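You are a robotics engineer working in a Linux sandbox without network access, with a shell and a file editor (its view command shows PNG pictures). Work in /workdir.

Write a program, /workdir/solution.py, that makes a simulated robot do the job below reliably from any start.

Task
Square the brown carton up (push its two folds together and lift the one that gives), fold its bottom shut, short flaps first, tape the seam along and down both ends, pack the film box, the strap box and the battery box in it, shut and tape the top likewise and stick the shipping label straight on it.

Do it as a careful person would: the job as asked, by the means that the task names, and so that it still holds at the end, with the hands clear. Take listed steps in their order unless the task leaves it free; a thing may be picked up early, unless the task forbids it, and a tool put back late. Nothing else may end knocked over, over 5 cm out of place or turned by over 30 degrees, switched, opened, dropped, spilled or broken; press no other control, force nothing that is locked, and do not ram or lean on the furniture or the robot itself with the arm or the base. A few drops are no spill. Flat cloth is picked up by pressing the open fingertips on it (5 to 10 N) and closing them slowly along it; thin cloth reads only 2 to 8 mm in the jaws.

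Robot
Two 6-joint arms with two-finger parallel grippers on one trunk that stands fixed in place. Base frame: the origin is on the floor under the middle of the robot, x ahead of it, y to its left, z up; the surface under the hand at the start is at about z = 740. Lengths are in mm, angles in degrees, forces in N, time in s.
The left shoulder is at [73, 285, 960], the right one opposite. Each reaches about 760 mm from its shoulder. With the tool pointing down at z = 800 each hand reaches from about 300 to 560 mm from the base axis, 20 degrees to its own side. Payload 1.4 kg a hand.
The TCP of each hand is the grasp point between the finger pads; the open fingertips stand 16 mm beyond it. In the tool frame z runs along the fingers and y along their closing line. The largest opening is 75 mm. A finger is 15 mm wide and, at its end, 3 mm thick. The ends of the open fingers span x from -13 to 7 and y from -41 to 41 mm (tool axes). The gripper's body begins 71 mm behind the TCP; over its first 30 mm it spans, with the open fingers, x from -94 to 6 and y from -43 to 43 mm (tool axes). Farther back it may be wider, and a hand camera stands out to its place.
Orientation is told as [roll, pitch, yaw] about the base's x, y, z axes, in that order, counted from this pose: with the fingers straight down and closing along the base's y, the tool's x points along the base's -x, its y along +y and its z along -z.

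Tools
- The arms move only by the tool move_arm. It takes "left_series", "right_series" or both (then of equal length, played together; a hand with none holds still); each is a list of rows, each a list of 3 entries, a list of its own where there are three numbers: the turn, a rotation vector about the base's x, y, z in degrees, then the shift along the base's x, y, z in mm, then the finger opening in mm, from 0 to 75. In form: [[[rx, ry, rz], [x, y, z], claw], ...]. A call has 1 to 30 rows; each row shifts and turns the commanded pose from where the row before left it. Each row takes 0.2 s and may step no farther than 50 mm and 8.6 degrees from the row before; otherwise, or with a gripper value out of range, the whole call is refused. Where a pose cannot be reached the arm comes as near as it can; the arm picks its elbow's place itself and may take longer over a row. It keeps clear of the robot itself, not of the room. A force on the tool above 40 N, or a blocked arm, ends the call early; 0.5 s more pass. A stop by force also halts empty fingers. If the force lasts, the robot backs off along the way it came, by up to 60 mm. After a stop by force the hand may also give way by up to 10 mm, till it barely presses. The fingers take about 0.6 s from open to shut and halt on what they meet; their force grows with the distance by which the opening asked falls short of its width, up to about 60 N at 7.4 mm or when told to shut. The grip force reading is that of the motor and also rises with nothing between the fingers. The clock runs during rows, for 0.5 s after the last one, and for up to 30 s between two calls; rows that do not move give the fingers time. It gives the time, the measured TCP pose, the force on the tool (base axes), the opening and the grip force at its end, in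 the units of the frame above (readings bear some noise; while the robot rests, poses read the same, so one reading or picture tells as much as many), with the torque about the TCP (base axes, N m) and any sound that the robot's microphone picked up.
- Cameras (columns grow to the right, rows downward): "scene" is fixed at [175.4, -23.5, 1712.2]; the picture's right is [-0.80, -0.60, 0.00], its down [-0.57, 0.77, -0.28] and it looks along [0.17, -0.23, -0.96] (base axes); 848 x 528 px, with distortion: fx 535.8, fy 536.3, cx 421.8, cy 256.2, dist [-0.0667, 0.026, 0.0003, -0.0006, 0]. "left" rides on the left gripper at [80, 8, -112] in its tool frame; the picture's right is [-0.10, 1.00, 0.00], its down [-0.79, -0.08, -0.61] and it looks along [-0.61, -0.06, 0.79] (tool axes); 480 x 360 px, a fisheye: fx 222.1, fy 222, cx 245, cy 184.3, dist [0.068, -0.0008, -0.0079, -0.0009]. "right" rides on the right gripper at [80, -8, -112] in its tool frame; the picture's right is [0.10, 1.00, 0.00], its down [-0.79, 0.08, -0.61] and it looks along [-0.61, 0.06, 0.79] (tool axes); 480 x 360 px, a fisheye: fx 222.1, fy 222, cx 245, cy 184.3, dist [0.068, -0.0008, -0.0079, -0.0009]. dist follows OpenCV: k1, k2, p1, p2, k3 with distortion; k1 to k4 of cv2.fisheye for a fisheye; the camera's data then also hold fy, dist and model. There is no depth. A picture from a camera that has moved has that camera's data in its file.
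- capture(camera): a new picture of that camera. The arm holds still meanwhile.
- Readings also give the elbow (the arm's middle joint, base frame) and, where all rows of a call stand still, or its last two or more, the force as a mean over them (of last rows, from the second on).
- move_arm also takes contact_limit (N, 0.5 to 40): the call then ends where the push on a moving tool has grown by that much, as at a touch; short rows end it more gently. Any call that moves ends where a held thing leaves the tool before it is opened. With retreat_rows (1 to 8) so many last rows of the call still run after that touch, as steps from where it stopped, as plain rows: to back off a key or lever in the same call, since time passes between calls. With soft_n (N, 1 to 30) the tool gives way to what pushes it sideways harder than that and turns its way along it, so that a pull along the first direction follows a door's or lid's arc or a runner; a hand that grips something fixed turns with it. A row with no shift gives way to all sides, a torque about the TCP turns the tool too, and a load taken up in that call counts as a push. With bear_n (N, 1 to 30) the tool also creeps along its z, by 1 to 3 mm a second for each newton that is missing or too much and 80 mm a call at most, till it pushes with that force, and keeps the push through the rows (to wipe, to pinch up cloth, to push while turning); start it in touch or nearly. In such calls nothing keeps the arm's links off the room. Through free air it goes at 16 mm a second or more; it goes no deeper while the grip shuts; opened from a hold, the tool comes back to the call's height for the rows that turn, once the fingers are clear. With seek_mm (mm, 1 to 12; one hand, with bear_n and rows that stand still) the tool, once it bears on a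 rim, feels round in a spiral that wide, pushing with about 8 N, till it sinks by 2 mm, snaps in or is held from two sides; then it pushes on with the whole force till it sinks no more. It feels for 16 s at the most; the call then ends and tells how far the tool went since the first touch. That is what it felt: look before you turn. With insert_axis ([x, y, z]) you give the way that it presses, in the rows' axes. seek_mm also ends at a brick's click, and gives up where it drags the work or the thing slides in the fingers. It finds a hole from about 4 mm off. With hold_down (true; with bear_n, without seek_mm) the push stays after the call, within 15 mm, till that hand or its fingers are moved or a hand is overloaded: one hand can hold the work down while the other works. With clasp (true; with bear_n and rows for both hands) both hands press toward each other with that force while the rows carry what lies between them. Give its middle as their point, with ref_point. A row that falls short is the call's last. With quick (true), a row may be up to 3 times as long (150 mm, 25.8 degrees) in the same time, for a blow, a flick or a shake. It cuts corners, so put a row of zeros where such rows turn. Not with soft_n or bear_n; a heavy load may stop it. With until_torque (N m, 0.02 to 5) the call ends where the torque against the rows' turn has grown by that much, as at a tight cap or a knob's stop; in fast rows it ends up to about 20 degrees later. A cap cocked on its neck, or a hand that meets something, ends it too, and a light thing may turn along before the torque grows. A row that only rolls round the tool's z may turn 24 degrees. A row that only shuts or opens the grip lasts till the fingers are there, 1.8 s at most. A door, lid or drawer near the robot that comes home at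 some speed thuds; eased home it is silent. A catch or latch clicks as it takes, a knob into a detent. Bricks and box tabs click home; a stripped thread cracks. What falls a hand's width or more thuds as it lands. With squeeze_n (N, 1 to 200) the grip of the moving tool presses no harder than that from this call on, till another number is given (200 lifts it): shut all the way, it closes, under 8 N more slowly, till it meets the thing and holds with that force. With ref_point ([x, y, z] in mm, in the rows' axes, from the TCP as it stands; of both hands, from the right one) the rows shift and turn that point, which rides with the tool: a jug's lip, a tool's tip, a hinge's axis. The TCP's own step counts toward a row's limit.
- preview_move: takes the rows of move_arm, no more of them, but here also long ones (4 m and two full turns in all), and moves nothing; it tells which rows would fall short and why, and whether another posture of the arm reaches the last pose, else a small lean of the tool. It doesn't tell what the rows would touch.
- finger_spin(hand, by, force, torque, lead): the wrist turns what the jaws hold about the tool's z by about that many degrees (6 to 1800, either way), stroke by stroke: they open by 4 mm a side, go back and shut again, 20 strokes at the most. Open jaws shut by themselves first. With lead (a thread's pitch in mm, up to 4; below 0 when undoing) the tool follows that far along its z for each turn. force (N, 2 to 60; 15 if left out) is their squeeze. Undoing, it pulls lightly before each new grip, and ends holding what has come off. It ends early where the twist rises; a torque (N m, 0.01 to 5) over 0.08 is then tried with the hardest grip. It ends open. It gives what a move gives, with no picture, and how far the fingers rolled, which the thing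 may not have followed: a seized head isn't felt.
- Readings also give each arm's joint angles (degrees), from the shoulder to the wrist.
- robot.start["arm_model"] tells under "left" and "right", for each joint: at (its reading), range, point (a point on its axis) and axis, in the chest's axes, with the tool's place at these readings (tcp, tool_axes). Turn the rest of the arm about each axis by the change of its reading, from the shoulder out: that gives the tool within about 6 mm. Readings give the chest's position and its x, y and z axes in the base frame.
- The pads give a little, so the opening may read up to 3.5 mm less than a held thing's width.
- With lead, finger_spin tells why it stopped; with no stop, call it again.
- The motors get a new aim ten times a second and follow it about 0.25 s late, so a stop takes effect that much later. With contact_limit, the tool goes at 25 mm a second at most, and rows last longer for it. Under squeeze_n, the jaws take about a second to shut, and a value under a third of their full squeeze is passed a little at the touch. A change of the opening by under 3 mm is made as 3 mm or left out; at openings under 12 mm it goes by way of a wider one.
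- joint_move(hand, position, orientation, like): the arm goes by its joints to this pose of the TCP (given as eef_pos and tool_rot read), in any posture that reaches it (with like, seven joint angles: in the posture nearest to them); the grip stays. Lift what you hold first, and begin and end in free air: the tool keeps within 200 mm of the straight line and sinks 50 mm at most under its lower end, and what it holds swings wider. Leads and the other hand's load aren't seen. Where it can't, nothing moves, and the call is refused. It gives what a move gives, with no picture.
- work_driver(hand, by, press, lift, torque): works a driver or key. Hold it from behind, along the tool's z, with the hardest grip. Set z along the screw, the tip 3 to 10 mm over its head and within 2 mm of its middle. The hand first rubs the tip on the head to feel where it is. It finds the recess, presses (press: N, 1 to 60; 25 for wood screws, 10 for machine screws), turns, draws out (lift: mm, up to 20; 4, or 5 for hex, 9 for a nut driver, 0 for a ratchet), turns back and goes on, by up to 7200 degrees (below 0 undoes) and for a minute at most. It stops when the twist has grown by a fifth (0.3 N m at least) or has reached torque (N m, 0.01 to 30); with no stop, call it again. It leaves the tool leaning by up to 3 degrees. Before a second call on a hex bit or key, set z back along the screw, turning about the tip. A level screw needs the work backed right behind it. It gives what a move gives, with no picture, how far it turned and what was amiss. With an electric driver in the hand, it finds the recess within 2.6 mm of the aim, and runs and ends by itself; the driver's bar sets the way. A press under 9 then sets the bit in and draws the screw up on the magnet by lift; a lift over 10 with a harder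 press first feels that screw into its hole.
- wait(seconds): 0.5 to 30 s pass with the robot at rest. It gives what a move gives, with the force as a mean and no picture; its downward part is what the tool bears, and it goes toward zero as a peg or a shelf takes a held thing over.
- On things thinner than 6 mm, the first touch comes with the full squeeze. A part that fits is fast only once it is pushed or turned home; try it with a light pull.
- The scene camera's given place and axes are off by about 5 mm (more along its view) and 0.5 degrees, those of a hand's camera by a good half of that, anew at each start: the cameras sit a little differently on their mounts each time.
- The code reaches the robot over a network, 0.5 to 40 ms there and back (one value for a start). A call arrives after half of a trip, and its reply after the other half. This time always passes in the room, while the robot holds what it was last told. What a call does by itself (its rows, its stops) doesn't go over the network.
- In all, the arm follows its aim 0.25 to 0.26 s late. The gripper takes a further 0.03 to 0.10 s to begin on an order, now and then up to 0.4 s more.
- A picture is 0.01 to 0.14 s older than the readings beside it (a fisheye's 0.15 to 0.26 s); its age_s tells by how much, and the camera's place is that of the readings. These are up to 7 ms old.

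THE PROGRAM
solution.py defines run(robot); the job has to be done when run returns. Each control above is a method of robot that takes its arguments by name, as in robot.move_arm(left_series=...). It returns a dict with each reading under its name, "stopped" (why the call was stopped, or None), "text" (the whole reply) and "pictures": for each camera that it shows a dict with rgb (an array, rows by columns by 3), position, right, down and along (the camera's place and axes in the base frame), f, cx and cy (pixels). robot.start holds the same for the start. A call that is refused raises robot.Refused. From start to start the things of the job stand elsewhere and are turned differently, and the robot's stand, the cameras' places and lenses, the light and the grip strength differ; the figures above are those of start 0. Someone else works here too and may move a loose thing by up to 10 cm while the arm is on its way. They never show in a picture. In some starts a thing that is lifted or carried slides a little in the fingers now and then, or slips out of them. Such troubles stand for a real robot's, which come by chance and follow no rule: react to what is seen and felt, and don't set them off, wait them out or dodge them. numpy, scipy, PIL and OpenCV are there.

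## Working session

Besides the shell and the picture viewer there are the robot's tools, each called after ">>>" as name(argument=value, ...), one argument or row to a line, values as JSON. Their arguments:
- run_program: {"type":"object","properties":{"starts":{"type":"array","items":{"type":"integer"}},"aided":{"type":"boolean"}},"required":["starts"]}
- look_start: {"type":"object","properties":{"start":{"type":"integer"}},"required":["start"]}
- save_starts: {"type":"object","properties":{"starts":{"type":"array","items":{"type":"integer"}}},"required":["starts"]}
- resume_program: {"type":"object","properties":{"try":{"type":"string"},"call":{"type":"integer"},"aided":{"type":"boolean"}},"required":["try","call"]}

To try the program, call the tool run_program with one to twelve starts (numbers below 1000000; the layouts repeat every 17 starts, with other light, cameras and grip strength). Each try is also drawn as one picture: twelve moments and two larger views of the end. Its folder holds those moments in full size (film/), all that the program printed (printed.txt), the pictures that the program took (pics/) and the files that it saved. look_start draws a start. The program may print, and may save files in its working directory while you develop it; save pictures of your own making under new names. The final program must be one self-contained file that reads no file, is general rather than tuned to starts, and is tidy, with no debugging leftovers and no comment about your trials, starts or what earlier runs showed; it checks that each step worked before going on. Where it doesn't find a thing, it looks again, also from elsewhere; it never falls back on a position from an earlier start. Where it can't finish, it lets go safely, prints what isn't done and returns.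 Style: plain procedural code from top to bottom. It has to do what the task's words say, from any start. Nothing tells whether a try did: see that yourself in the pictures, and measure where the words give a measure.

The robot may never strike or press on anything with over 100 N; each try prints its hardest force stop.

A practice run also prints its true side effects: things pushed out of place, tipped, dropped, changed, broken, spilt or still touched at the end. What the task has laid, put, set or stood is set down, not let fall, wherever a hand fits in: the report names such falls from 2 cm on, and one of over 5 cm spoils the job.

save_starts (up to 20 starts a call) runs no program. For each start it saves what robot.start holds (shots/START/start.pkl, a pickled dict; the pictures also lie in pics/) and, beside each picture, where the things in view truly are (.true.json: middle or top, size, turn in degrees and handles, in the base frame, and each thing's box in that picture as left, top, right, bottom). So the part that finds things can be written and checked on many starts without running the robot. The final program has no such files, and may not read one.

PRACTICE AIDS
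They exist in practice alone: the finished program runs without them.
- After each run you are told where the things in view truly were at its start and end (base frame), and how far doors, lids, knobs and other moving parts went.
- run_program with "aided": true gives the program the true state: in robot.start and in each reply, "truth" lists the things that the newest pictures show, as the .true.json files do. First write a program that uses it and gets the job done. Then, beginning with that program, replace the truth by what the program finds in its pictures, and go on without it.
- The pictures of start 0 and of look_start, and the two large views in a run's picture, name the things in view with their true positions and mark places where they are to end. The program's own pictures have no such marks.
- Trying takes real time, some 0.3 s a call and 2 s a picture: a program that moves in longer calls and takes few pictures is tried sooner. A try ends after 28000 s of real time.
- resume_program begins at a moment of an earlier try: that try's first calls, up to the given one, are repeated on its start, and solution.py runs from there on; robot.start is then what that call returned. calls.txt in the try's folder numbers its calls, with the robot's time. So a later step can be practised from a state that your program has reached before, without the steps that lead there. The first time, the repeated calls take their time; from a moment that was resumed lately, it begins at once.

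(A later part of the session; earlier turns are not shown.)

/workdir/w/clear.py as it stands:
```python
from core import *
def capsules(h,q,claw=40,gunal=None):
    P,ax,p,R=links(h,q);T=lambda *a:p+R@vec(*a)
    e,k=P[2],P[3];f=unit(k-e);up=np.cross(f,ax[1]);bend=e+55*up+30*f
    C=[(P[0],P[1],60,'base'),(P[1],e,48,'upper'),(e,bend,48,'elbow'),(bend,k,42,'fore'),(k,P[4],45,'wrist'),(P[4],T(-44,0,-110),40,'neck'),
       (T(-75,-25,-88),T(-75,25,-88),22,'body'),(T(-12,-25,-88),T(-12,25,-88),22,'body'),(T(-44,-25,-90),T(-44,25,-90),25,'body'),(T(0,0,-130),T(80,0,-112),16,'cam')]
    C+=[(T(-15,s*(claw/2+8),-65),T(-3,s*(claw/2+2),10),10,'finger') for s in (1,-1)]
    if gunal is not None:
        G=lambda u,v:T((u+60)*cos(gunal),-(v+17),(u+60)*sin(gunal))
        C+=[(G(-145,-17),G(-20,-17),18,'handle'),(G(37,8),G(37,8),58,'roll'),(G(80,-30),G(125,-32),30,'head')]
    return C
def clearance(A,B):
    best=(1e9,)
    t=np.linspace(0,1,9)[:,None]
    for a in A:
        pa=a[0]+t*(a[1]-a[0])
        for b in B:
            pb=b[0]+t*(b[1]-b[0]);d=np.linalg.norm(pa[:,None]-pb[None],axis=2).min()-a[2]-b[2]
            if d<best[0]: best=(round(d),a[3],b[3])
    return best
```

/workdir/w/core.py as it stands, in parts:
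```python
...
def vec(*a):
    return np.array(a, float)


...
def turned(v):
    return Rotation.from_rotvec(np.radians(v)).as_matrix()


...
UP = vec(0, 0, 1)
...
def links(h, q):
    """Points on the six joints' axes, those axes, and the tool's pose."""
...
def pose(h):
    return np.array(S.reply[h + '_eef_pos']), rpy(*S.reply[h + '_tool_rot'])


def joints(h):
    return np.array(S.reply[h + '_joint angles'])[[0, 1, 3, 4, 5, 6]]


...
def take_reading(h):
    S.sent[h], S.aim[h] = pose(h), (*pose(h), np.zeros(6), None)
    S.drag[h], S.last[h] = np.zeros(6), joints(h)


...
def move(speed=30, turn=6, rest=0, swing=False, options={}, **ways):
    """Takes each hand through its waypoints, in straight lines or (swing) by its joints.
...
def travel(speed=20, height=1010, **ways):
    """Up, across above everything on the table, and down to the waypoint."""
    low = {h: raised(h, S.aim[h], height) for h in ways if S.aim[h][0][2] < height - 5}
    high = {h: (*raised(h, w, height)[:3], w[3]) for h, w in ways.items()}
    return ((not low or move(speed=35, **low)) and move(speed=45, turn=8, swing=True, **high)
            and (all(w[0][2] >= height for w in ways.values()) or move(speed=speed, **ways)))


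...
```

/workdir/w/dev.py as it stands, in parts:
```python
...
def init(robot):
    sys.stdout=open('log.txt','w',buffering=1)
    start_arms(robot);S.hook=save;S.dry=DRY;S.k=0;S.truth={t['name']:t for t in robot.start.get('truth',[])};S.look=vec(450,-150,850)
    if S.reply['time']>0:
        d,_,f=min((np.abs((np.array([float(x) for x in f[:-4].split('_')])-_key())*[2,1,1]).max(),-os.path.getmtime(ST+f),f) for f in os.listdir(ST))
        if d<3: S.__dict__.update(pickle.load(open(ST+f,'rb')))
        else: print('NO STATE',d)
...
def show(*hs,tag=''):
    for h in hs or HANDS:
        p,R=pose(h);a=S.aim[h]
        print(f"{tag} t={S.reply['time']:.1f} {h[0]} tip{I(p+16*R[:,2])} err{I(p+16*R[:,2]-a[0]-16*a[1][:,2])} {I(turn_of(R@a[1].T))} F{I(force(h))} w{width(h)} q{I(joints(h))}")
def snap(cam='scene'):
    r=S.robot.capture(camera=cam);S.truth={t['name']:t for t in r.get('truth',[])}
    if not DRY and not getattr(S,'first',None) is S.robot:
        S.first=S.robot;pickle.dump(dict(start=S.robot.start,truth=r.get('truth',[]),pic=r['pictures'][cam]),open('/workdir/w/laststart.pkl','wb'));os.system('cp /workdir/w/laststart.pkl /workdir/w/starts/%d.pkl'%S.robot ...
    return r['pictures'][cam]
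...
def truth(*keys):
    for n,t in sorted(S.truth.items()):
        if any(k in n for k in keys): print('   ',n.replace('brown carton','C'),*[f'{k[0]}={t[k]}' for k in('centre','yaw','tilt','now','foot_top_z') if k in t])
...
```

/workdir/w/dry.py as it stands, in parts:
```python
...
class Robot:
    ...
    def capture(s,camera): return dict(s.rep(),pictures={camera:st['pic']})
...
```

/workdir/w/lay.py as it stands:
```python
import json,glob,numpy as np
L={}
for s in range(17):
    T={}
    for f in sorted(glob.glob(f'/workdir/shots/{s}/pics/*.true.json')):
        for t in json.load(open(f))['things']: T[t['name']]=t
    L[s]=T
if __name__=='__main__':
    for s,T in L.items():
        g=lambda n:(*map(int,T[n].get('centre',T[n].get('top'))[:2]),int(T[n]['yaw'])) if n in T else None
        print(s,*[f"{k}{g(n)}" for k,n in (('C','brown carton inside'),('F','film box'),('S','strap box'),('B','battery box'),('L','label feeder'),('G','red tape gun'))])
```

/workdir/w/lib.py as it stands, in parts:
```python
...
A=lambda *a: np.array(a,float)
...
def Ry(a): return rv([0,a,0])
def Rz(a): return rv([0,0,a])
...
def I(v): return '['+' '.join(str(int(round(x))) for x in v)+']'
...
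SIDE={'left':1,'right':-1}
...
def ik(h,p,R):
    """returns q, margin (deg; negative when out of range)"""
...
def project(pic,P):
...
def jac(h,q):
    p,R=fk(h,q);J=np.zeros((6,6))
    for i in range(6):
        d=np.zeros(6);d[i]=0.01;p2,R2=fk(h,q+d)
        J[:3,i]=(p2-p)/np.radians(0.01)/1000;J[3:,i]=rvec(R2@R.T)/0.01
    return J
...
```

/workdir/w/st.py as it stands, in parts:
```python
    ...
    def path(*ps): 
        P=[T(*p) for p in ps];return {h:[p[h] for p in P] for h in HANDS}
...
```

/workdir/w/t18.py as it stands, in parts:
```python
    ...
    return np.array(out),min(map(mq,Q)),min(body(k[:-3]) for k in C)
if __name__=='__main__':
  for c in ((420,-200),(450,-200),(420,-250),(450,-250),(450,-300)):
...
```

View /workdir/w/a.png

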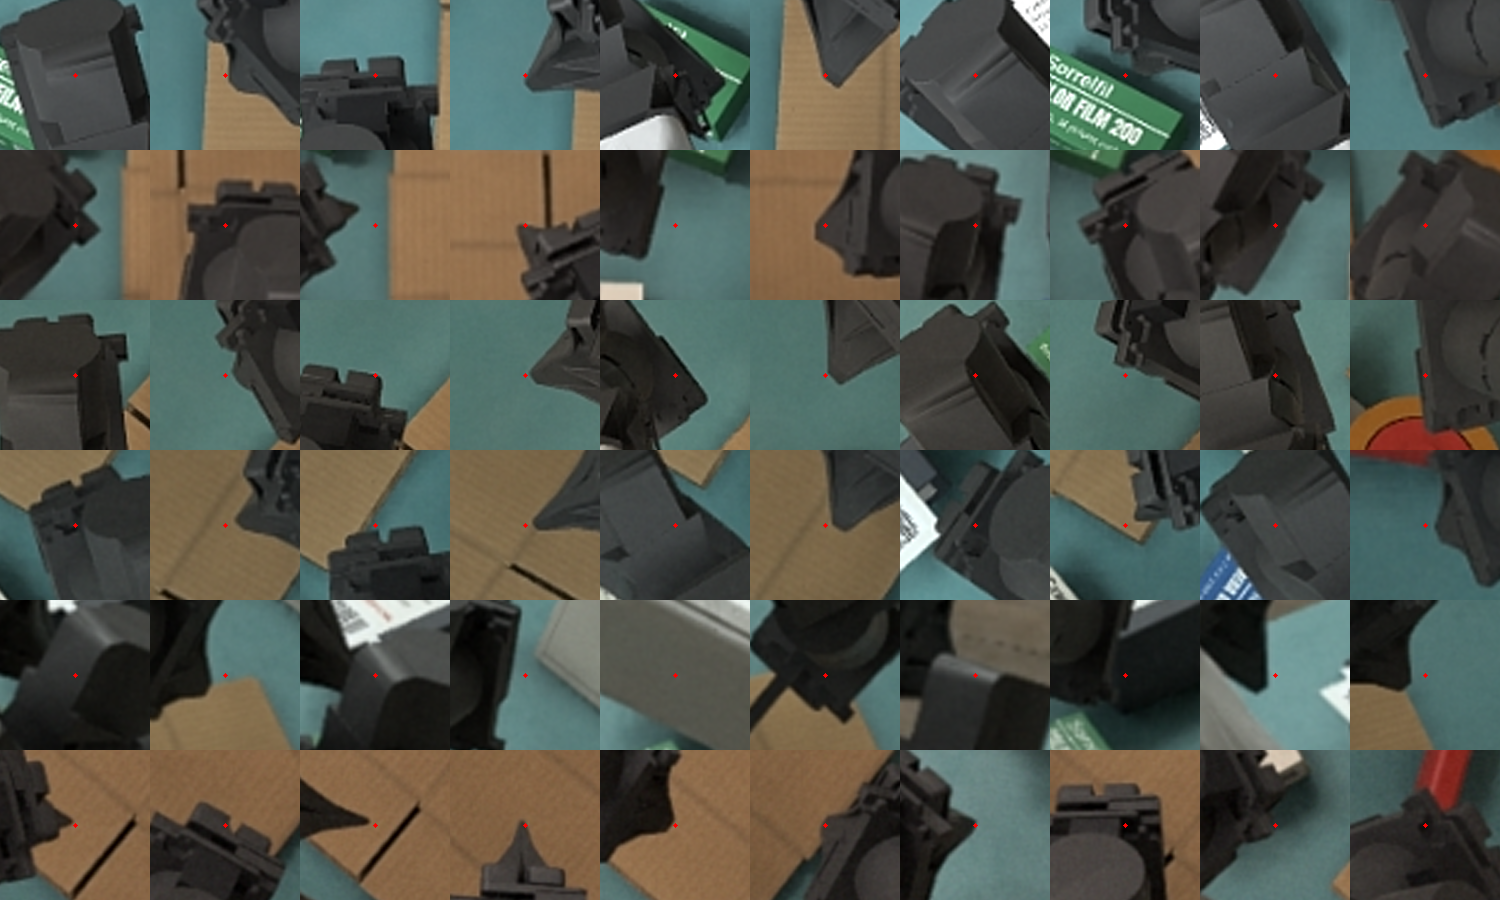

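View /workdir/w/b.png

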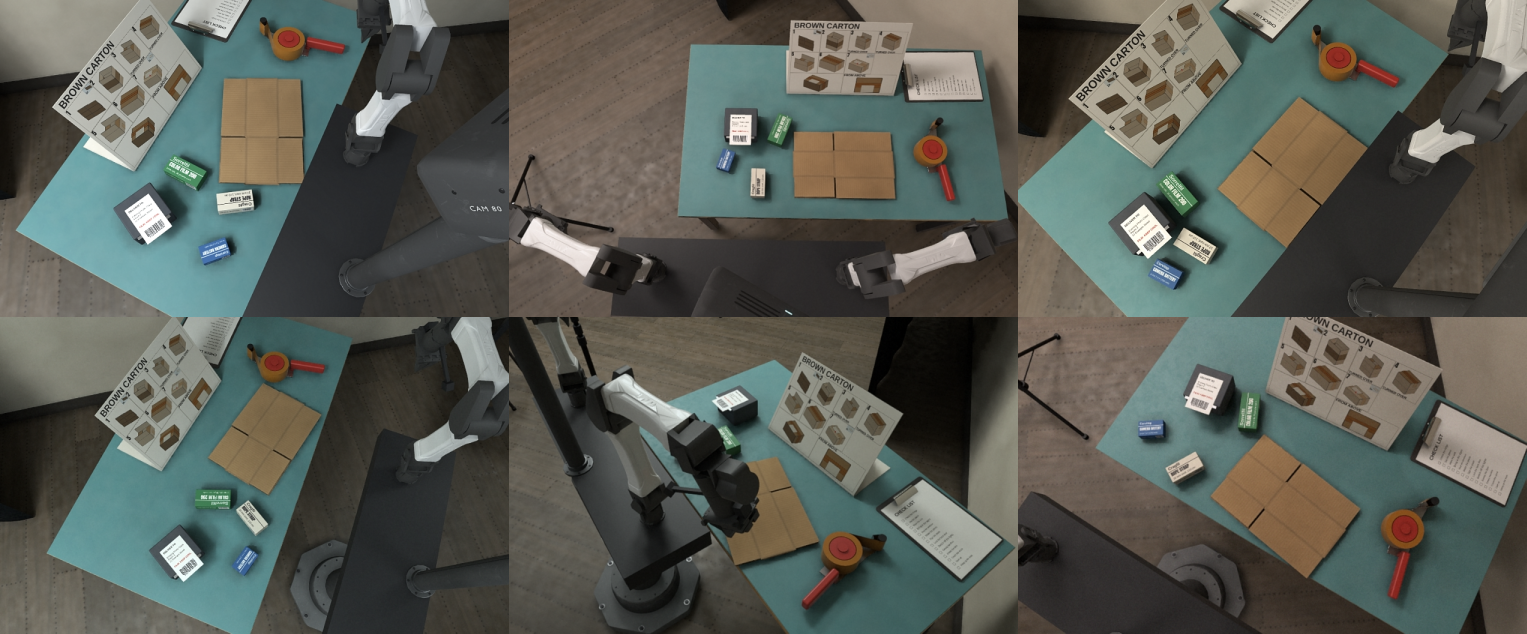

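```bash
cd /workdir
cat > w/t22.py <<'E'
import sys; sys.path.insert(0,'/workdir/w')
from dev import *
from lay import L
from lib import loadpic
import glob
GUN={0:(364,-666),2:(464,-666),9:(364,-516),10:(564,-616),12:(414,-666),15:(564,-516)}
def samp(pic,c,yaw,a,b,z):
    P=np.array([vec(c[0],c[1],z)+Rz(yaw)@vec(u,v,0) for u in np.linspace(-a,a,15) for v in np.linspace(-b,b,15)])
    uv=project(pic,P).round().astype(int);uv[:,0]=uv[:,0].clip(0,pic['rgb'].shape[1]-1);uv[:,1]=uv[:,1].clip(0,pic['rgb'].shape[0]-1)
    l=np.log(pic['rgb'][uv[:,1],uv[:,0]].astype(float)+4)
    return np.median(np.c_[l[:,0]-l[:,1],l[:,2]-l[:,1],l[:,1]],axis=0)
f=lambda v:'(%5.2f %5.2f %5.2f)'%tuple(v)
print('table | blank film strap battery label feeder hub roll floor')
for s in (17,19,26,27,29,32):
    D=pickle.load(open(f'/workdir/runs/070_start{s}/D.pkl','rb'));pic=D[0]['pic'];T=L[s%17];g=GUN[s%17]
    t=samp(pic,(g[0]+150,-300),0,30,200,740);o=[]
    c=T['brown carton inside'];o.append(samp(pic,vec(*c['top'])+Rz(c['yaw']+90)@vec(45,-75,0),c['yaw'],150,100,748))
    for n,z in(('film box',778),('strap box',780),('battery box',770)): o.append(samp(pic,T[n]['centre'],T[n]['yaw'],28,15,z))
    c=T['shipping label'];o.append(samp(pic,c['centre'],c['yaw'],25,40,815));o.append(samp(pic,vec(*c['centre'])+Rz(c['yaw']+90)@vec(72,0,0),c['yaw'],40,3,815))
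    h=vec(*g,0)+Rz(10)@vec(37,8,0);o.append(samp(pic,h,0,15,15,795));o.append(samp(pic,h+vec(0,45,0),0,8,3,793));o.append(samp(pic,(300,800),0,100,100,740))
    print(s,f(t),'|',*[f(k-t) for k in o])
E
python3 w/t22.py; python3 - <<'E'
import pickle,cv2,numpy as np
ims=[]
for s in (17,19,26,27,29,32):
    D=pickle.load(open(f'/workdir/runs/070_start{s}/D.pkl','rb'))
    ims.append(np.vstack([cv2.resize(d['pic']['rgb'][:,:,::-1],None,fx=.55,fy=.55,interpolation=cv2.INTER_AREA) for d in D if d['cam']!='scene']))
cv2.imwrite('/workdir/w/a.png',np.hstack(ims))
E
```

```text
table | blank film strap battery label feeder hub roll floor
17 (-0.38  0.01  4.91) | ( 0.57 -0.32 -0.06) ( 0.03 -0.23  0.21) ( 0.38 -0.07  0.55) ( 0.02  0.31 -0.12) ( 0.38 -0.01  0.65) ( 0.31  0.06 -0.32) ( 1.47 -0.16 -0.99) ( 0.77 -0.82 -0.26) ( 0.43 -0.08 -0.08)
19 (-0.30 -0.03  4.75) | ( 0.57 -0.33 -0.04) ( 0.11 -0.18  0.31) ( 0.37 -0.07  0.48) ( 0.12  0.24  0.12) ( 0.34 -0.01  0.73) ( 0.31  0.05 -0.32) ( 1.47 -0.16 -0.92) ( 1.08 -0.70 -0.68) ( 0.40 -0.06 -0.14)
26 (-0.33 -0.06  4.78) | ( 0.57 -0.32 -0.04) ( 0.04 -0.23  0.20) ( 0.37 -0.06  0.59) ( 0.08  0.28  0.02) ( 0.34  0.00  0.76) ( 0.32  0.05 -0.27) ( 1.47 -0.17 -0.93) ( 0.78 -0.85 -0.26) ( 0.44 -0.07  0.02)
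27 (-0.42  0.00  4.75) | ( 0.58 -0.33 -0.06) ( 0.02 -0.22  0.24) ( 0.39 -0.07  0.52) ( 0.05  0.29  0.03) ( 0.37 -0.01  0.78) ( 0.32  0.05 -0.29) ( 1.48 -0.17 -0.99) ( 0.80 -0.89 -0.32) ( 0.44 -0.08 -0.06)
29 (-0.33 -0.02  4.79) | ( 0.51 -0.32 -0.16) ( 0.09 -0.16  0.31) ( 0.33 -0.07 -1.39) ( 0.30 -0.00  0.59) ( 0.30 -0.01  0.68) ( 0.03  0.01  0.23) ( 1.21 -0.09 -0.76) ( 0.72 -0.69 -0.29) ( 0.41 -0.15 -0.19)
32 (-0.29 -0.03  4.65) | ( 0.56 -0.33 -0.01) ( 0.11 -0.17  0.34) ( 0.37 -0.06  0.52) ( 0.16  0.21  0.23) ( 0.34 -0.01  0.73) ( 0.31  0.04 -0.19) ( 1.49 -0.18 -0.94) ( 0.79 -0.87 -0.26) ( 0.42 -0.08 -0.08)
```

View /workdir/w/a.png

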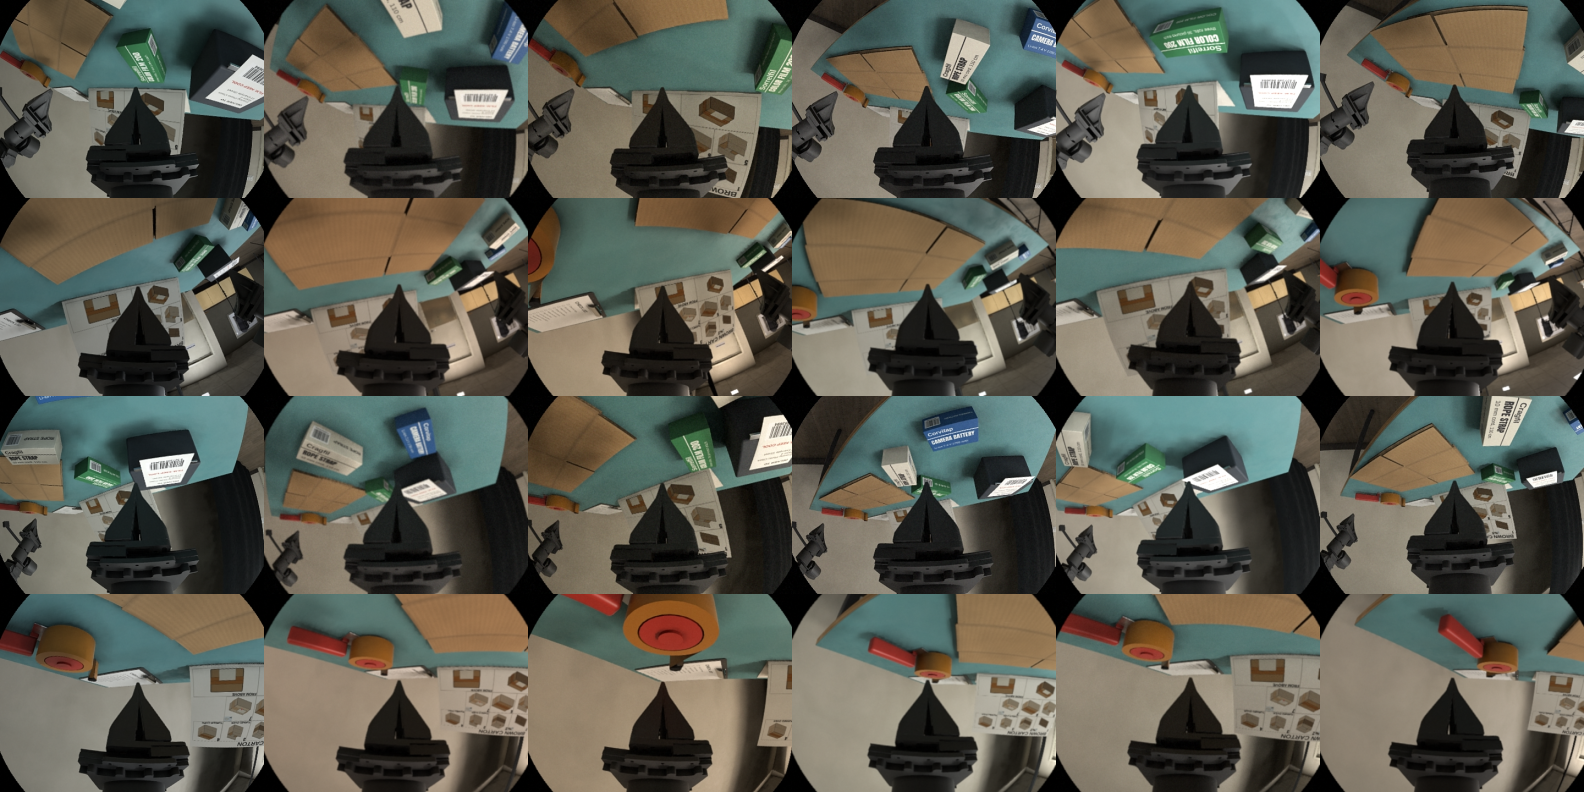

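```bash
cd /workdir; cat > solution.py <<'E'
import sys; sys.path.insert(0,'/workdir/w')
from st import *
D=[]
def rec(tag,cam):
    r=S.robot.capture(camera=cam)
    D.append(dict(tag=tag,cam=cam,pic=r['pictures'][cam],truth=r.get('truth'),pose={h:pose(h) for h in HANDS},q={h:joints(h) for h in HANDS},drag=dict(S.drag)))
def run(robot):
    init(robot);D.clear();D.append(robot.start)
    P=dict(left=at((150,560,1030),rpy(0,-20,65),claw=0),right=at((150,-560,1030),rpy(0,-20,-65),claw=0))
    travel(**P);rec('park','scene');snap()
    c=S.truth['brown carton inside'];Z=Rz(c['yaw']+90);c=vec(*c['top'][:2],745)+Z@vec(45,-75,0)
    K=np.array([c+Z@vec(a,b,0) for a in(-125,125) for b in(-185,185)])
    rng=np.random.default_rng(1)
    for h in HANDS:
        n=0;W=[]
        for it in range(200000):
            p=vec(rng.uniform(300,540),c[1]+rng.uniform(-150,350),rng.uniform(860,1000));R=Rz(rng.uniform(-180,180))@Ry(rng.uniform(0,55))@Rz(rng.uniform(-180,180))@DOWN
            q,m=ik(h,p,R)
            if m<6 or links(h,q)[0][3:,0].min()<240 or (p+R@vec(80,0,-112))[0]<230: continue
            s=SIDE[h];A=R@np.array([[-.1*s,1,0],[-.79,-.08*s,-.61],[-.61,-.06*s,.79]]).T;C=p+R@vec(80,8*s,-112)
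            uv=project(dict(position=C,right=A[:,0],down=A[:,1],along=A[:,2],model='fisheye',dist=[.068,0,-.008,0],f=222,fy=222,cx=240,cy=180),K)
            if (abs(uv-(240,150))<(215,135)).all() and np.linalg.norm(uv-(240,180),axis=1).max()<235: W.append((q,p,R))
            if len(W)==13: break
        print(h,len(W))
        for q,p,R in sorted(W,key=lambda w:w[0][5]):
            try: travel(height=940,**{h:at(p,R)});move(rest=3,**{h:at(p,R)})
            except S.robot.Refused as e: print(e);take_reading(h);continue
            rec(n,h);show(h)
        travel(**{h:P[h]})
    pickle.dump(D,open('D.pkl','wb'))
E
time python3 w/dry.py
```

```text
Traceback (most recent call last):
  File "/workdir/w/dry.py", line 22, in <module>
    try: runpy.run_path('/workdir/solution.py')['run'](Robot())
         ~~~~~~~~~~~~~~~~~~~~~~~~~~~~~~~~~~~~~~~~~~~~~^^^^^^^^^
  File "/workdir/solution.py", line 11, in run
    c=S.truth['brown carton inside'];Z=Rz(c['yaw']+90);c=vec(*c['top'][:2],745)+Z@vec(45,-75,0)
      ~~~~~~~^^^^^^^^^^^^^^^^^^^^^^^
KeyError: 'brown carton inside'

real	0m0.416s
user	0m0.564s
sys	0m0.041s
```

>>> run_program(
  starts=[21,25,33],
  aided=true,
)

```text
start 21: the program ran to its end; ended at 130 s after 111 calls; force stops 0; side effects: none; picture: runs/071_start21/film.png
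truly, at the start (base frame, mm): brown carton middle [429.0, -92.0, 742.0], turned -87.0 degrees; film box middle [505.0, 111.0, 759.0], turned 12.0 degrees; brown carton inside top [385.0, -95.0, 818.0], turned -87.0 degrees; strap box middle [359.0, 144.0, 760.0], turned 35.0 degrees; battery box middle [299.0, 252.0, 755.0], turned -76.0 degrees; shipping label middle [504.0, 303.0, 815.0], turned -73.0 degrees; brown carton left bottom flap middle [343.0, -62.0, 748.0], turned to 0.0 degrees (shut 90.0, open 0.0); brown carton front bottom flap middle [340.0, -97.0, 742.0], turned to 0.0 degrees (shut 90.0, open 0.0); brown carton left wall middle [427.0, -57.0, 748.0], turned to 2.0 degrees (shut 90.0, open 0.0); label feeder middle [528.0, 310.0, 777.0], turned -73.0 degrees; brown carton back bottom flap middle [349.0, -247.0, 751.0], turned to 0.0 degrees (shut 90.0, open 0.0); brown carton back wall middle [437.0, -242.0, 751.0], turned to 178.0 degrees (shut 90.0, open 0.0); brown carton left top flap middle [512.0, -53.0, 748.0], turned to 0.0 degrees (shut 90.0, open 0.0); brown carton front top flap middle [518.0, -87.0, 742.0], turned to 0.0 degrees (shut 90.0, open 0.0); brown carton back top flap middle [526.0, -237.0, 751.0], turned to 0.0 degrees (shut 90.0, open 0.0); red tape gun middle [414.0, -466.0, 769.0], turned 10.0 degrees
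truly, at the end (base frame, mm): brown carton middle [429.0, -92.0, 742.0], turned -87.0 degrees; film box middle [505.0, 111.0, 759.0], turned 12.0 degrees; brown carton inside top [385.0, -95.0, 818.0], turned -87.0 degrees; strap box middle [359.0, 144.0, 760.0], turned 35.0 degrees; battery box middle [299.0, 252.0, 755.0], turned -76.0 degrees; shipping label middle [504.0, 303.0, 815.0], turned -73.0 degrees; red tape gun middle [414.0, -466.0, 769.0], turned 10.0 degrees; brown carton right bottom flap middle [354.0, -281.0, 744.0], turned to -0.0 degrees (shut 90.0, open 0.0)
truly, parts that move: brown carton left bottom flap turns from 90 (shut) to 0 (open) degrees: 0 at the start, 0 to 0 on the way, 0 at the end; brown carton front bottom flap turns from 90 (shut) to 0 (open) degrees: 0 at the start, 0 to 0 on the way, 0 at the end; brown carton left wall turns from 90 (shut) to 0 (open) degrees: 2 at the start, 2 to 2 on the way, 2 at the end; brown carton back bottom flap turns from 90 (shut) to 0 (open) degrees: 0 at the start, 0 to 0 on the way, 0 at the end; brown carton back wall turns from 90 (shut) to 0 (open) degrees: 178 at the start, 178 to 178 on the way, 178 at the end; brown carton left top flap turns from 90 (shut) to 0 (open) degrees: 0 at the start, 0 to 0 on the way, 0 at the end; brown carton front top flap turns from 90 (shut) to 0 (open) degrees: 0 at the start, 0 to 0 on the way, 0 at the end; brown carton back top flap turns from 90 (shut) to 0 (open) degrees: 0 at the start, 0 to 0 on the way, 0 at the end

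start 25: the program ran to its end; ended at 129 s after 115 calls; force stops 0; side effects: none; picture: runs/071_start25/film.png
truly, at the start (base frame, mm): brown carton middle [475.0, -157.0, 742.0], turned -91.0 degrees; film box middle [542.0, 49.0, 759.0], turned -7.0 degrees; brown carton inside top [430.0, -156.0, 818.0], turned -91.0 degrees; strap box middle [399.0, 57.0, 760.0], turned -156.0 degrees; battery box middle [361.0, 163.0, 755.0], turned -52.0 degrees; shipping label middle [530.0, 216.0, 815.0], turned -103.0 degrees; brown carton front bottom flap middle [386.0, -156.0, 742.0], turned to 0.0 degrees (shut 90.0, open 0.0); brown carton left bottom flap middle [390.0, -121.0, 748.0], turned to 0.0 degrees (shut 90.0, open 0.0); brown carton back bottom flap middle [383.0, -305.0, 751.0], turned to 0.0 degrees (shut 90.0, open 0.0); brown carton left wall middle [475.0, -122.0, 748.0], turned to 2.0 degrees (shut 90.0, open 0.0); brown carton back wall middle [472.0, -307.0, 751.0], turned to 178.0 degrees (shut 90.0, open 0.0); brown carton front top flap middle [563.0, -159.0, 742.0], turned to 0.0 degrees (shut 90.0, open 0.0); brown carton left top flap middle [560.0, -124.0, 748.0], turned to 0.0 degrees (shut 90.0, open 0.0); brown carton back top flap middle [560.0, -309.0, 751.0], turned to 0.0 degrees (shut 90.0, open 0.0); label feeder middle [555.0, 211.0, 777.0], turned -103.0 degrees; red tape gun middle [514.0, -566.0, 769.0], turned 10.0 degrees
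truly, at the end (base frame, mm): brown carton middle [475.0, -157.0, 742.0], turned -91.0 degrees; film box middle [542.0, 49.0, 759.0], turned -7.0 degrees; brown carton inside top [430.0, -156.0, 818.0], turned -91.0 degrees; strap box middle [399.0, 57.0, 760.0], turned -156.0 degrees; battery box middle [361.0, 163.0, 755.0], turned -52.0 degrees; shipping label middle [530.0, 216.0, 815.0], turned -103.0 degrees; brown carton right bottom flap middle [386.0, -341.0, 744.0], turned to -0.0 degrees (shut 90.0, open 0.0)
truly, parts that move: brown carton front bottom flap turns from 90 (shut) to 0 (open) degrees: 0 at the start, 0 to 0 on the way, 0 at the end; brown carton left bottom flap turns from 90 (shut) to 0 (open) degrees: 0 at the start, 0 to 0 on the way, 0 at the end; brown carton back bottom flap turns from 90 (shut) to 0 (open) degrees: 0 at the start, 0 to 0 on the way, 0 at the end; brown carton left wall turns from 90 (shut) to 0 (open) degrees: 2 at the start, 2 to 2 on the way, 2 at the end; brown carton back wall turns from 90 (shut) to 0 (open) degrees: 178 at the start, 178 to 178 on the way, 178 at the end; brown carton front top flap turns from 90 (shut) to 0 (open) degrees: 0 at the start, 0 to 0 on the way, 0 at the end; brown carton left top flap turns from 90 (shut) to 0 (open) degrees: 0 at the start, 0 to 0 on the way, 0 at the end; brown carton back top flap turns from 90 (shut) to 0 (open) degrees: 0 at the start, 0 to 0 on the way, 0 at the end

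start 33: the program ran to its end; ended at 129 s after 108 calls; force stops 0; side effects: none; picture: runs/071_start33/film.png
truly, at the start (base frame, mm): brown carton middle [392.0, -61.0, 742.0], turned -90.0 degrees; film box middle [590.0, 92.0, 759.0], turned 1.0 degrees; brown carton inside top [348.0, -61.0, 818.0], turned -90.0 degrees; strap box middle [390.0, 107.0, 760.0], turned -8.0 degrees; battery box middle [395.0, 232.0, 755.0], turned 62.0 degrees; shipping label middle [540.0, 213.0, 815.0], turned -56.0 degrees; brown carton front bottom flap middle [303.0, -62.0, 742.0], turned to 0.0 degrees (shut 90.0, open 0.0); brown carton left bottom flap middle [307.0, -26.0, 748.0], turned to 0.0 degrees (shut 90.0, open 0.0); brown carton back bottom flap middle [304.0, -211.0, 751.0], turned to 0.0 degrees (shut 90.0, open 0.0); brown carton left wall middle [392.0, -26.0, 748.0], turned to 2.0 degrees (shut 90.0, open 0.0); brown carton back wall middle [393.0, -211.0, 751.0], turned to 178.0 degrees (shut 90.0, open 0.0); brown carton right bottom flap middle [308.0, -247.0, 744.0], turned to -0.0 degrees (shut 90.0, open 0.0); brown carton right wall middle [393.0, -246.0, 744.0], turned to 2.0 degrees (shut 90.0, open 0.0); brown carton front top flap middle [481.0, -61.0, 742.0], turned to 0.0 degrees (shut 90.0, open 0.0); brown carton left top flap middle [477.0, -26.0, 748.0], turned to 0.0 degrees (shut 90.0, open 0.0); brown carton back top flap middle [482.0, -211.0, 751.0], turned to 0.0 degrees (shut 90.0, open 0.0)
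truly, at the end (base frame, mm): brown carton middle [392.0, -61.0, 742.0], turned -90.0 degrees; film box middle [590.0, 92.0, 759.0], turned 1.0 degrees; brown carton inside top [348.0, -61.0, 818.0], turned -90.0 degrees; strap box middle [390.0, 107.0, 760.0], turned -8.0 degrees; battery box middle [395.0, 232.0, 755.0], turned 62.0 degrees; shipping label middle [540.0, 213.0, 815.0], turned -56.0 degrees; red tape gun middle [464.0, -516.0, 769.0], turned 10.0 degrees; brown carton right bottom flap middle [308.0, -247.0, 744.0], turned to -0.0 degrees (shut 90.0, open 0.0)
truly, parts that move: brown carton front bottom flap turns from 90 (shut) to 0 (open) degrees: 0 at the start, 0 to 0 on the way, 0 at the end; brown carton left bottom flap turns from 90 (shut) to 0 (open) degrees: 0 at the start, 0 to 0 on the way, 0 at the end; brown carton back bottom flap turns from 90 (shut) to 0 (open) degrees: 0 at the start, 0 to 0 on the way, 0 at the end; brown carton left wall turns from 90 (shut) to 0 (open) degrees: 2 at the start, 2 to 2 on the way, 2 at the end; brown carton back wall turns from 90 (shut) to 0 (open) degrees: 178 at the start, 178 to 178 on the way, 178 at the end; brown carton right bottom flap turns from 90 (shut) to 0 (open) degrees: -0 at the start, -0 to -0 on the way, -0 at the end; brown carton right wall turns from 90 (shut) to 0 (open) degrees: 2 at the start, 2 to 2 on the way, 2 at the end; brown carton front top flap turns from 90 (shut) to 0 (open) degrees: 0 at the start, 0 to 0 on the way, 0 at the end
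```

```bash
cd /workdir; cat > w/t23.py <<'E'
import sys; sys.path.insert(0,'/workdir/w')
from dev import *
from scipy.optimize import least_squares
from scipy.ndimage import map_coordinates
def feats(pic):
    l=np.log(cv2.GaussianBlur(pic['rgb'].astype(np.float32),(0,0),.7)+4);f=np.dstack([l[...,0]-l[...,1],l[...,2]-l[...,1],l[...,1]])
    m=(f[...,0]>-.6)&(f[...,0]<-.18)&(abs(f[...,1])<.18)&(f[...,2]>4)
    return f-np.median(f[m],axis=0)
def moved(pic,x,about):
    Q=turned(x[3:]);return dict(pic,position=about+x[:3]+Q@(np.array(pic['position'])-about),**{k:Q@pic[k] for k in('right','down','along')})
def outline(c,Z):
    P=[];N=[]
    for a in np.linspace(-110,110,23):
        P+=[(a,187,744),(a,-186,751)];N+=[(0,1,0),(0,-1,0)]
    for b in np.linspace(-175,175,36):
        for s in(-1,1): P+=[(s*126,b,748)];N+=[(s,0,0)]
    return vec(*c[:2],0)+np.array(P)@Z.T,np.array(N,float)@Z.T
def edges(pic,f,P,N,r):
    uv=project(pic,P);t=project(pic,P+np.cross(N,UP))-uv;n=np.c_[t[:,1],-t[:,0]];n/=np.linalg.norm(n,axis=1)[:,None];n*=np.sign(((project(pic,P+N)-uv)*n).sum(1))[:,None]
    s=np.arange(-r-4,r+4.1,.5);X=uv[:,None]+s[:,None]*n[:,None]
    a,b=[map_coordinates(f[...,k],[X[...,1],X[...,0]],order=1,cval=9) for k in(0,1)]
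    teal=(abs(a)<.18)&(abs(b)<.13);brown=(a>.42)&(a<.85)&(b<-.2)
    K=[];U=[]
    for i in range(len(P)):
        js=[j for j in range(8,len(s)-8) if a[i,j]>=.3>a[i,j+1] and teal[i,j+5:j+8].all() and brown[i,j-8:j-5].all()]
        if js: j=min(js,key=lambda j:abs(s[j]));K.append(i);U.append(uv[i]+n[i]*(s[j]+.5*(a[i,j]-.3)/(a[i,j]-a[i,j+1])))
    return P[K],np.array(U),n[K]
if __name__=='__main__':
  OUT={}
  for s in (21,25,33):
    D=pickle.load(open(f'/workdir/runs/071_start{s}/D.pkl','rb'));T={t['name']:t for t in D[0]['truth']}
    c=T['brown carton'];Z=Rz(c['yaw']+90);c=vec(*c['centre'])+Z@vec(0,-75,0);P,N=outline(c,Z);OUT[s]=[];ims=[]
    for d in D[2:]:
        h=d['cam'];pic=d['pic'];f=feats(pic);p,R=d['pose'][h];x=np.zeros(6)
        for r in(30,20,10,4,3):
            Q,U,n=edges(moved(pic,x,p),f,P,N,r)
            res=lambda x:np.r_[((project(moved(pic,x,p),Q)-U)*n).sum(1),x/[30,30,30,10,10,10]]
            o=least_squares(res,x,loss='soft_l1');x=o.x
        sd=np.sqrt(np.diag(np.linalg.inv(o.jac.T@o.jac)))*.5
        print(s,h[0],I(d['q'][h]),len(Q),'%.2f'%np.std(res(x)),x[:3],x[3:],'sd',sd[:3].max().round(1))
        OUT[s].append((h,d['q'][h],x,o.jac.T@o.jac,p,R,d['drag'][h]))
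        im=pic['rgb'][:,:,::-1].copy()
        for u in project(moved(pic,x,p),P): cv2.circle(im,tuple(map(int,u)),1,(0,0,255),-1)
        ims.append(cv2.resize(im,None,fx=.5,fy=.5,interpolation=cv2.INTER_AREA))
  pickle.dump(OUT,open('/workdir/w/err.pkl','wb'))
  cv2.imwrite('/workdir/w/a.png',np.vstack([np.hstack(ims[i:i+6]) for i in(0,6,13)]))
E
python3 w/t23.py; grep -h -c . runs/071*/log.txt; grep -h -E 'left [0-9]|right [0-9]|STOP|refus|meet' runs/071*/log.txt
```

```text
21 l [22 48 40 77 60 -91] 112 0.84 [-17.3   7.1   5. ] [-0.1  0.2  4.6] sd 1.5
21 l [36 3 107 45 95 -86] 80 0.63 [-2.   8.6  3.3] [-2.6  0.9  3.5] sd 2.8
21 l [34 17 111 30 84 -65] 80 0.94 [-9.6  2.6  6. ] [-0.6  0.2  3.9] sd 1.8
21 l [44 21 84 67 90 -55] 84 0.79 [-4.   6.   4.8] [-1.1  0.8  3.9] sd 2.9
21 l [14 13 119 19 61 -52] 95 0.79 [-15.1  -2.9   6.7] [-0.7  0.4  3.8] sd 1.2
21 l [59 42 68 79 96 -48] 82 0.82 [-11.2   5.    0.2] [-0.8 -1.8  3.5] sd 1.8
21 l [29 24 72 83 91 -36] 70 0.53 [-13.7   1.3   1.2] [-0.9 -1.7  5.6] sd 2.6
21 l [50 57 39 81 90 -25] 90 1.03 [ 4.1 -3.5 12.8] [1.8 4.2 5. ] sd 1.5
21 l [30 31 84 68 71 -24] 78 0.72 [-8.9 -0.7  3.4] [ 0.6 -0.4  5.1] sd 2.0
21 l [25 46 66 69 82 -16] 81 0.80 [-16.8 -10.1 -10.4] [-1.5 -1.4  5.9] sd 1.4
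21 l [48 28 86 62 97 -8] 76 0.81 [-10.2  -1.6  -0.6] [-1.8 -0.7  4.8] sd 3.1
21 l [19 45 58 76 86 -8] 118 0.98 [-4.  -2.3  3.9] [-0.1 -0.1  5.2] sd 1.3
21 l [40 42 73 63 92 6] 84 0.95 [-8.6 -3.2  3.8] [-0.9 -0.7  5.2] sd 1.1
21 r [11 -3 113 67 96 -70] 84 0.76 [ 1.9 -1.5 -8.2] [-0.1  1.2  5. ] sd 4.5
21 r [22 26 86 74 102 -7] 92 0.65 [10.9 -5.3  3.7] [-0.1  3.9  5.4] sd 1.4
21 r [-4 19 80 81 85 5] 111 0.67 [ 2.7 -8.6 -9.6] [1.2 1.  5.9] sd 1.2
21 r [-9 17 101 75 61 14] 92 0.58 [ 2.2 -5.9 -7.3] [ 1.6 -1.1  5.5] sd 2.7
21 r [14 26 80 80 85 24] 103 0.62 [  6.8 -11.    2. ] [1.5 1.6 5.7] sd 1.0
21 r [27 28 87 70 99 27] 103 0.71 [ 7.1 -9.3  6.7] [0.3 3.1 5.5] sd 0.8
21 r [24 13 93 71 87 31] 105 0.63 [  6.6 -10.    5.2] [-0.1  2.1  5.8] sd 1.2
21 r [4 28 91 77 81 32] 93 0.55 [  5.  -14.4  -3.7] [3.6 1.3 6. ] sd 1.3
21 r [28 18 82 74 86 54] 107 0.71 [ 8.9 -9.4  8. ] [-0.2  2.5  5.5] sd 1.2
21 r [-22 31 84 72 43 82] 101 0.45 [ -1.4  -2.5 -11.5] [ 0.6 -1.7  4. ] sd 1.5
21 r [47 20 88 70 99 97] 95 0.73 [2.9 1.2 1.6] [-2.6  1.3  5.3] sd 1.8
21 r [34 8 121 20 93 98] 91 0.86 [-1.1  3.2 -3.3] [-4.2 -0.5  4.4] sd 0.9
21 r [44 32 72 73 88 100] 86 0.72 [ 2.  -0.5  1.8] [-1.8 -0.1  5.5] sd 1.8
25 l [44 12 97 47 98 -80] 82 0.60 [9.9 8.9 5. ] [ 3.9  2.3 -2.7] sd 1.6
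25 l [42 24 100 33 88 -58] 78 0.74 [ 9.3 10.7  4.3] [ 3.8  2.  -3.3] sd 1.4
25 l [16 52 49 81 42 -53] 113 0.82 [3.9 1.8 1.6] [ 2.   0.8 -1.2] sd 1.4
25 l [50 32 70 71 90 -49] 82 0.74 [11.  11.6  6.3] [ 3.6  2.  -3.3] sd 1.5
25 l [24 16 115 15 67 -42] 98 0.72 [ 2.5  3.1 -0.6] [ 3.3  1.7 -1.1] sd 1.1
25 l [38 39 72 70 71 -16] 55 0.85 [8.3 7.1 3.9] [ 2.8  1.  -1.9] sd 2.5
25 l [32 55 49 76 82 -9] 65 0.62 [ 0.6 11.5 16.6] [ 3.4  0.2 -1.9] sd 16.0
25 l [54 41 66 70 97 -3] 61 0.73 [  2.3  -3.6 -16.8] [ 6.1 -2.7 -1.4] sd 6.4
25 l [30 37 76 48 67 5] 103 0.91 [4.1 8.1 1. ] [ 3.1  1.4 -1.5] sd 1.2
25 l [46 55 49 74 92 11] 79 0.81 [ 5.3 12.5  3. ] [ 2.9  0.8 -2.1] sd 1.5
25 l [23 43 70 71 80 12] 110 0.74 [5.2 4.5 1.9] [ 1.6  1.7 -2.1] sd 1.6
25 l [39 18 113 12 78 32] 113 0.81 [10.7 12.9 -4.1] [ 3.7  1.4 -1.5] sd 1.4
25 l [38 25 104 32 59 101] 102 0.83 [8.8 4.3 7. ] [ 4.4  2.4 -1.5] sd 1.4
25 r [-3 -5 114 65 95 -85] 81 0.69 [-3.2 -7.7 -8.1] [ 0.8 -2.9  1.5] sd 3.8
25 r [4 24 83 80 86 14] 100 0.54 [ 2.9 -9.6  2.4] [ 0.8 -2.   1.9] sd 1.2
25 r [-3 21 104 50 85 15] 103 0.64 [  0.6 -11.6  -1. ] [ 1.4 -1.5  2.1] sd 1.3
25 r [18 22 95 66 100 17] 101 0.62 [ 0.7 -4.   7.5] [ 1.2 -1.1  2. ] sd 1.0
25 r [13 8 98 70 87 20] 104 0.54 [ 1.9 -7.   8.7] [ 0.7 -1.4  2.1] sd 1.4
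25 r [12 10 95 61 89 28] 117 0.65 [ 2.1 -6.6  9.9] [ 0.9 -0.9  1.9] sd 1.2
25 r [27 46 64 74 90 37] 103 0.89 [1.6 9.4 0.2] [-1.  -0.8  1.8] sd 1.5
25 r [27 10 89 80 90 47] 101 0.54 [ 4.   0.2 14.8] [ 0.7 -1.   1.5] sd 1.6
25 r [38 10 100 66 98 88] 93 0.65 [ 3.   8.7 12.9] [ 0.1 -1.   1.3] sd 2.4
25 r [23 2 128 20 87 89] 87 0.74 [-1.5  6.9 12.1] [-1.1 -2.   0.9] sd 1.5
25 r [36 22 86 69 87 92] 84 0.64 [1.6 8.6 7.1] [-0.4 -2.3  1.5] sd 2.8
25 r [25 11 92 73 89 106] 92 0.67 [-0.3 -1.7  6.5] [ 1.7 -2.5  2.2] sd 10.8
25 r [6 3 108 58 68 108] 87 0.88 [10.1 -3.5 15.6] [-0.3  0.   1.1] sd 5.7
33 l [46 52 43 52 84 -110] 83 0.67 [-4.6  0.3 -5.6] [ 5.5 -0.8  0.3] sd 2.6
33 l [34 51 40 80 97 -109] 77 0.73 [-2.9  7.  -0.1] [ 3.4  1.3 -0. ] sd 2.6
33 l [17 46 45 77 60 -95] 64 0.51 [-2.8  8.3 -3.5] [ 2.6  2.4 -0. ] sd 12.0
33 l [31 0 111 45 93 -91] 74 0.61 [10.2 10.3 -5. ] [ 2.5  3.2 -0.7] sd 2.2
33 l [33 40 73 48 73 -79] 69 1.03 [ 4.7 12.2 -9.6] [2.5 3.  0. ] sd 2.4
33 l [29 14 115 30 84 -69] 63 0.52 [3.6 8.3 0.7] [ 3.7  2.4 -0.6] sd 1.5
33 l [40 16 91 66 89 -59] 82 0.82 [ 7.8 10.5  1. ] [ 3.   1.9 -1. ] sd 3.4
33 l [25 20 78 81 91 -40] 60 0.58 [-6.6  5.9  1.6] [1.7 0.5 0.5] sd 3.1
33 l [22 38 53 78 86 -29] 104 0.83 [ 1.6  3.5 -0.5] [ 2.3  2.2 -0.6] sd 1.6
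33 l [26 28 89 68 71 -29] 73 0.72 [-0.4  8.4  2.2] [2.5 0.6 0.6] sd 1.4
33 l [21 43 72 67 82 -20] 75 0.79 [-10.9   1.1  -7.9] [1.  0.8 1.1] sd 1.3
33 l [44 23 93 60 96 -12] 75 0.88 [-1.3  9.7 -1.6] [ 2.5 -0.2  0.2] sd 2.8
33 l [36 38 81 60 91 2] 73 0.49 [ -7.2   1.5 -33.8] [-1.3  0.6  1.1] sd 4.0
33 r [13 16 101 68 86 -81] 90 0.90 [-4.2 -4.6 -7.8] [1.5 2.7 0.4] sd 2.6
33 r [18 -3 111 67 97 -63] 87 0.72 [  2.7  -6.4 -11.2] [1.6 4.4 1.1] sd 6.9
33 r [15 19 93 77 93 -38] 86 0.70 [10.9 -2.2 -3.7] [1.3 5.3 1.3] sd 2.6
33 r [-4 15 103 72 60 20] 97 0.76 [ 5.9 -6.1 -5.2] [3.  1.2 0.9] sd 2.4
33 r [19 28 77 80 85 29] 108 0.77 [  8.8 -15.6  -1.4] [2.5 3.3 1.1] sd 0.9
33 r [31 31 82 72 99 31] 108 0.87 [ 10.3 -16.8   0.8] [1.4 4.4 1.2] sd 0.7
33 r [14 37 85 73 81 33] 100 0.87 [  7.5 -15.1  -0.6] [3.1 2.9 0.6] sd 1.3
33 r [28 16 89 71 88 36] 110 0.79 [ 10.6 -20.4  -0.6] [1.6 4.2 1.5] sd 1.1
33 r [8 28 90 76 80 37] 97 0.76 [  7.4 -14.8  -3.9] [3.7 2.9 0.9] sd 1.1
33 r [-18 27 89 66 42 88] 95 0.68 [  4.6  -8.8 -10.9] [3.1 1.5 0.3] sd 1.6
33 r [50 25 81 72 99 100] 97 0.90 [ 8.7 -9.3 -4.4] [-2.5  2.8  1.4] sd 1.4
33 r [38 11 117 20 95 102] 92 1.09 [ 5.7 -8.8 -9.4] [-2.9  2.   1.8] sd 0.8
33 r [46 38 62 77 88 102] 88 0.84 [  9.3 -11.3  -3.8] [-2.3  1.8  1.4] sd 1.4
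28
28
28
left 13
right 13
left 13
right 13
left 13
right 13
```

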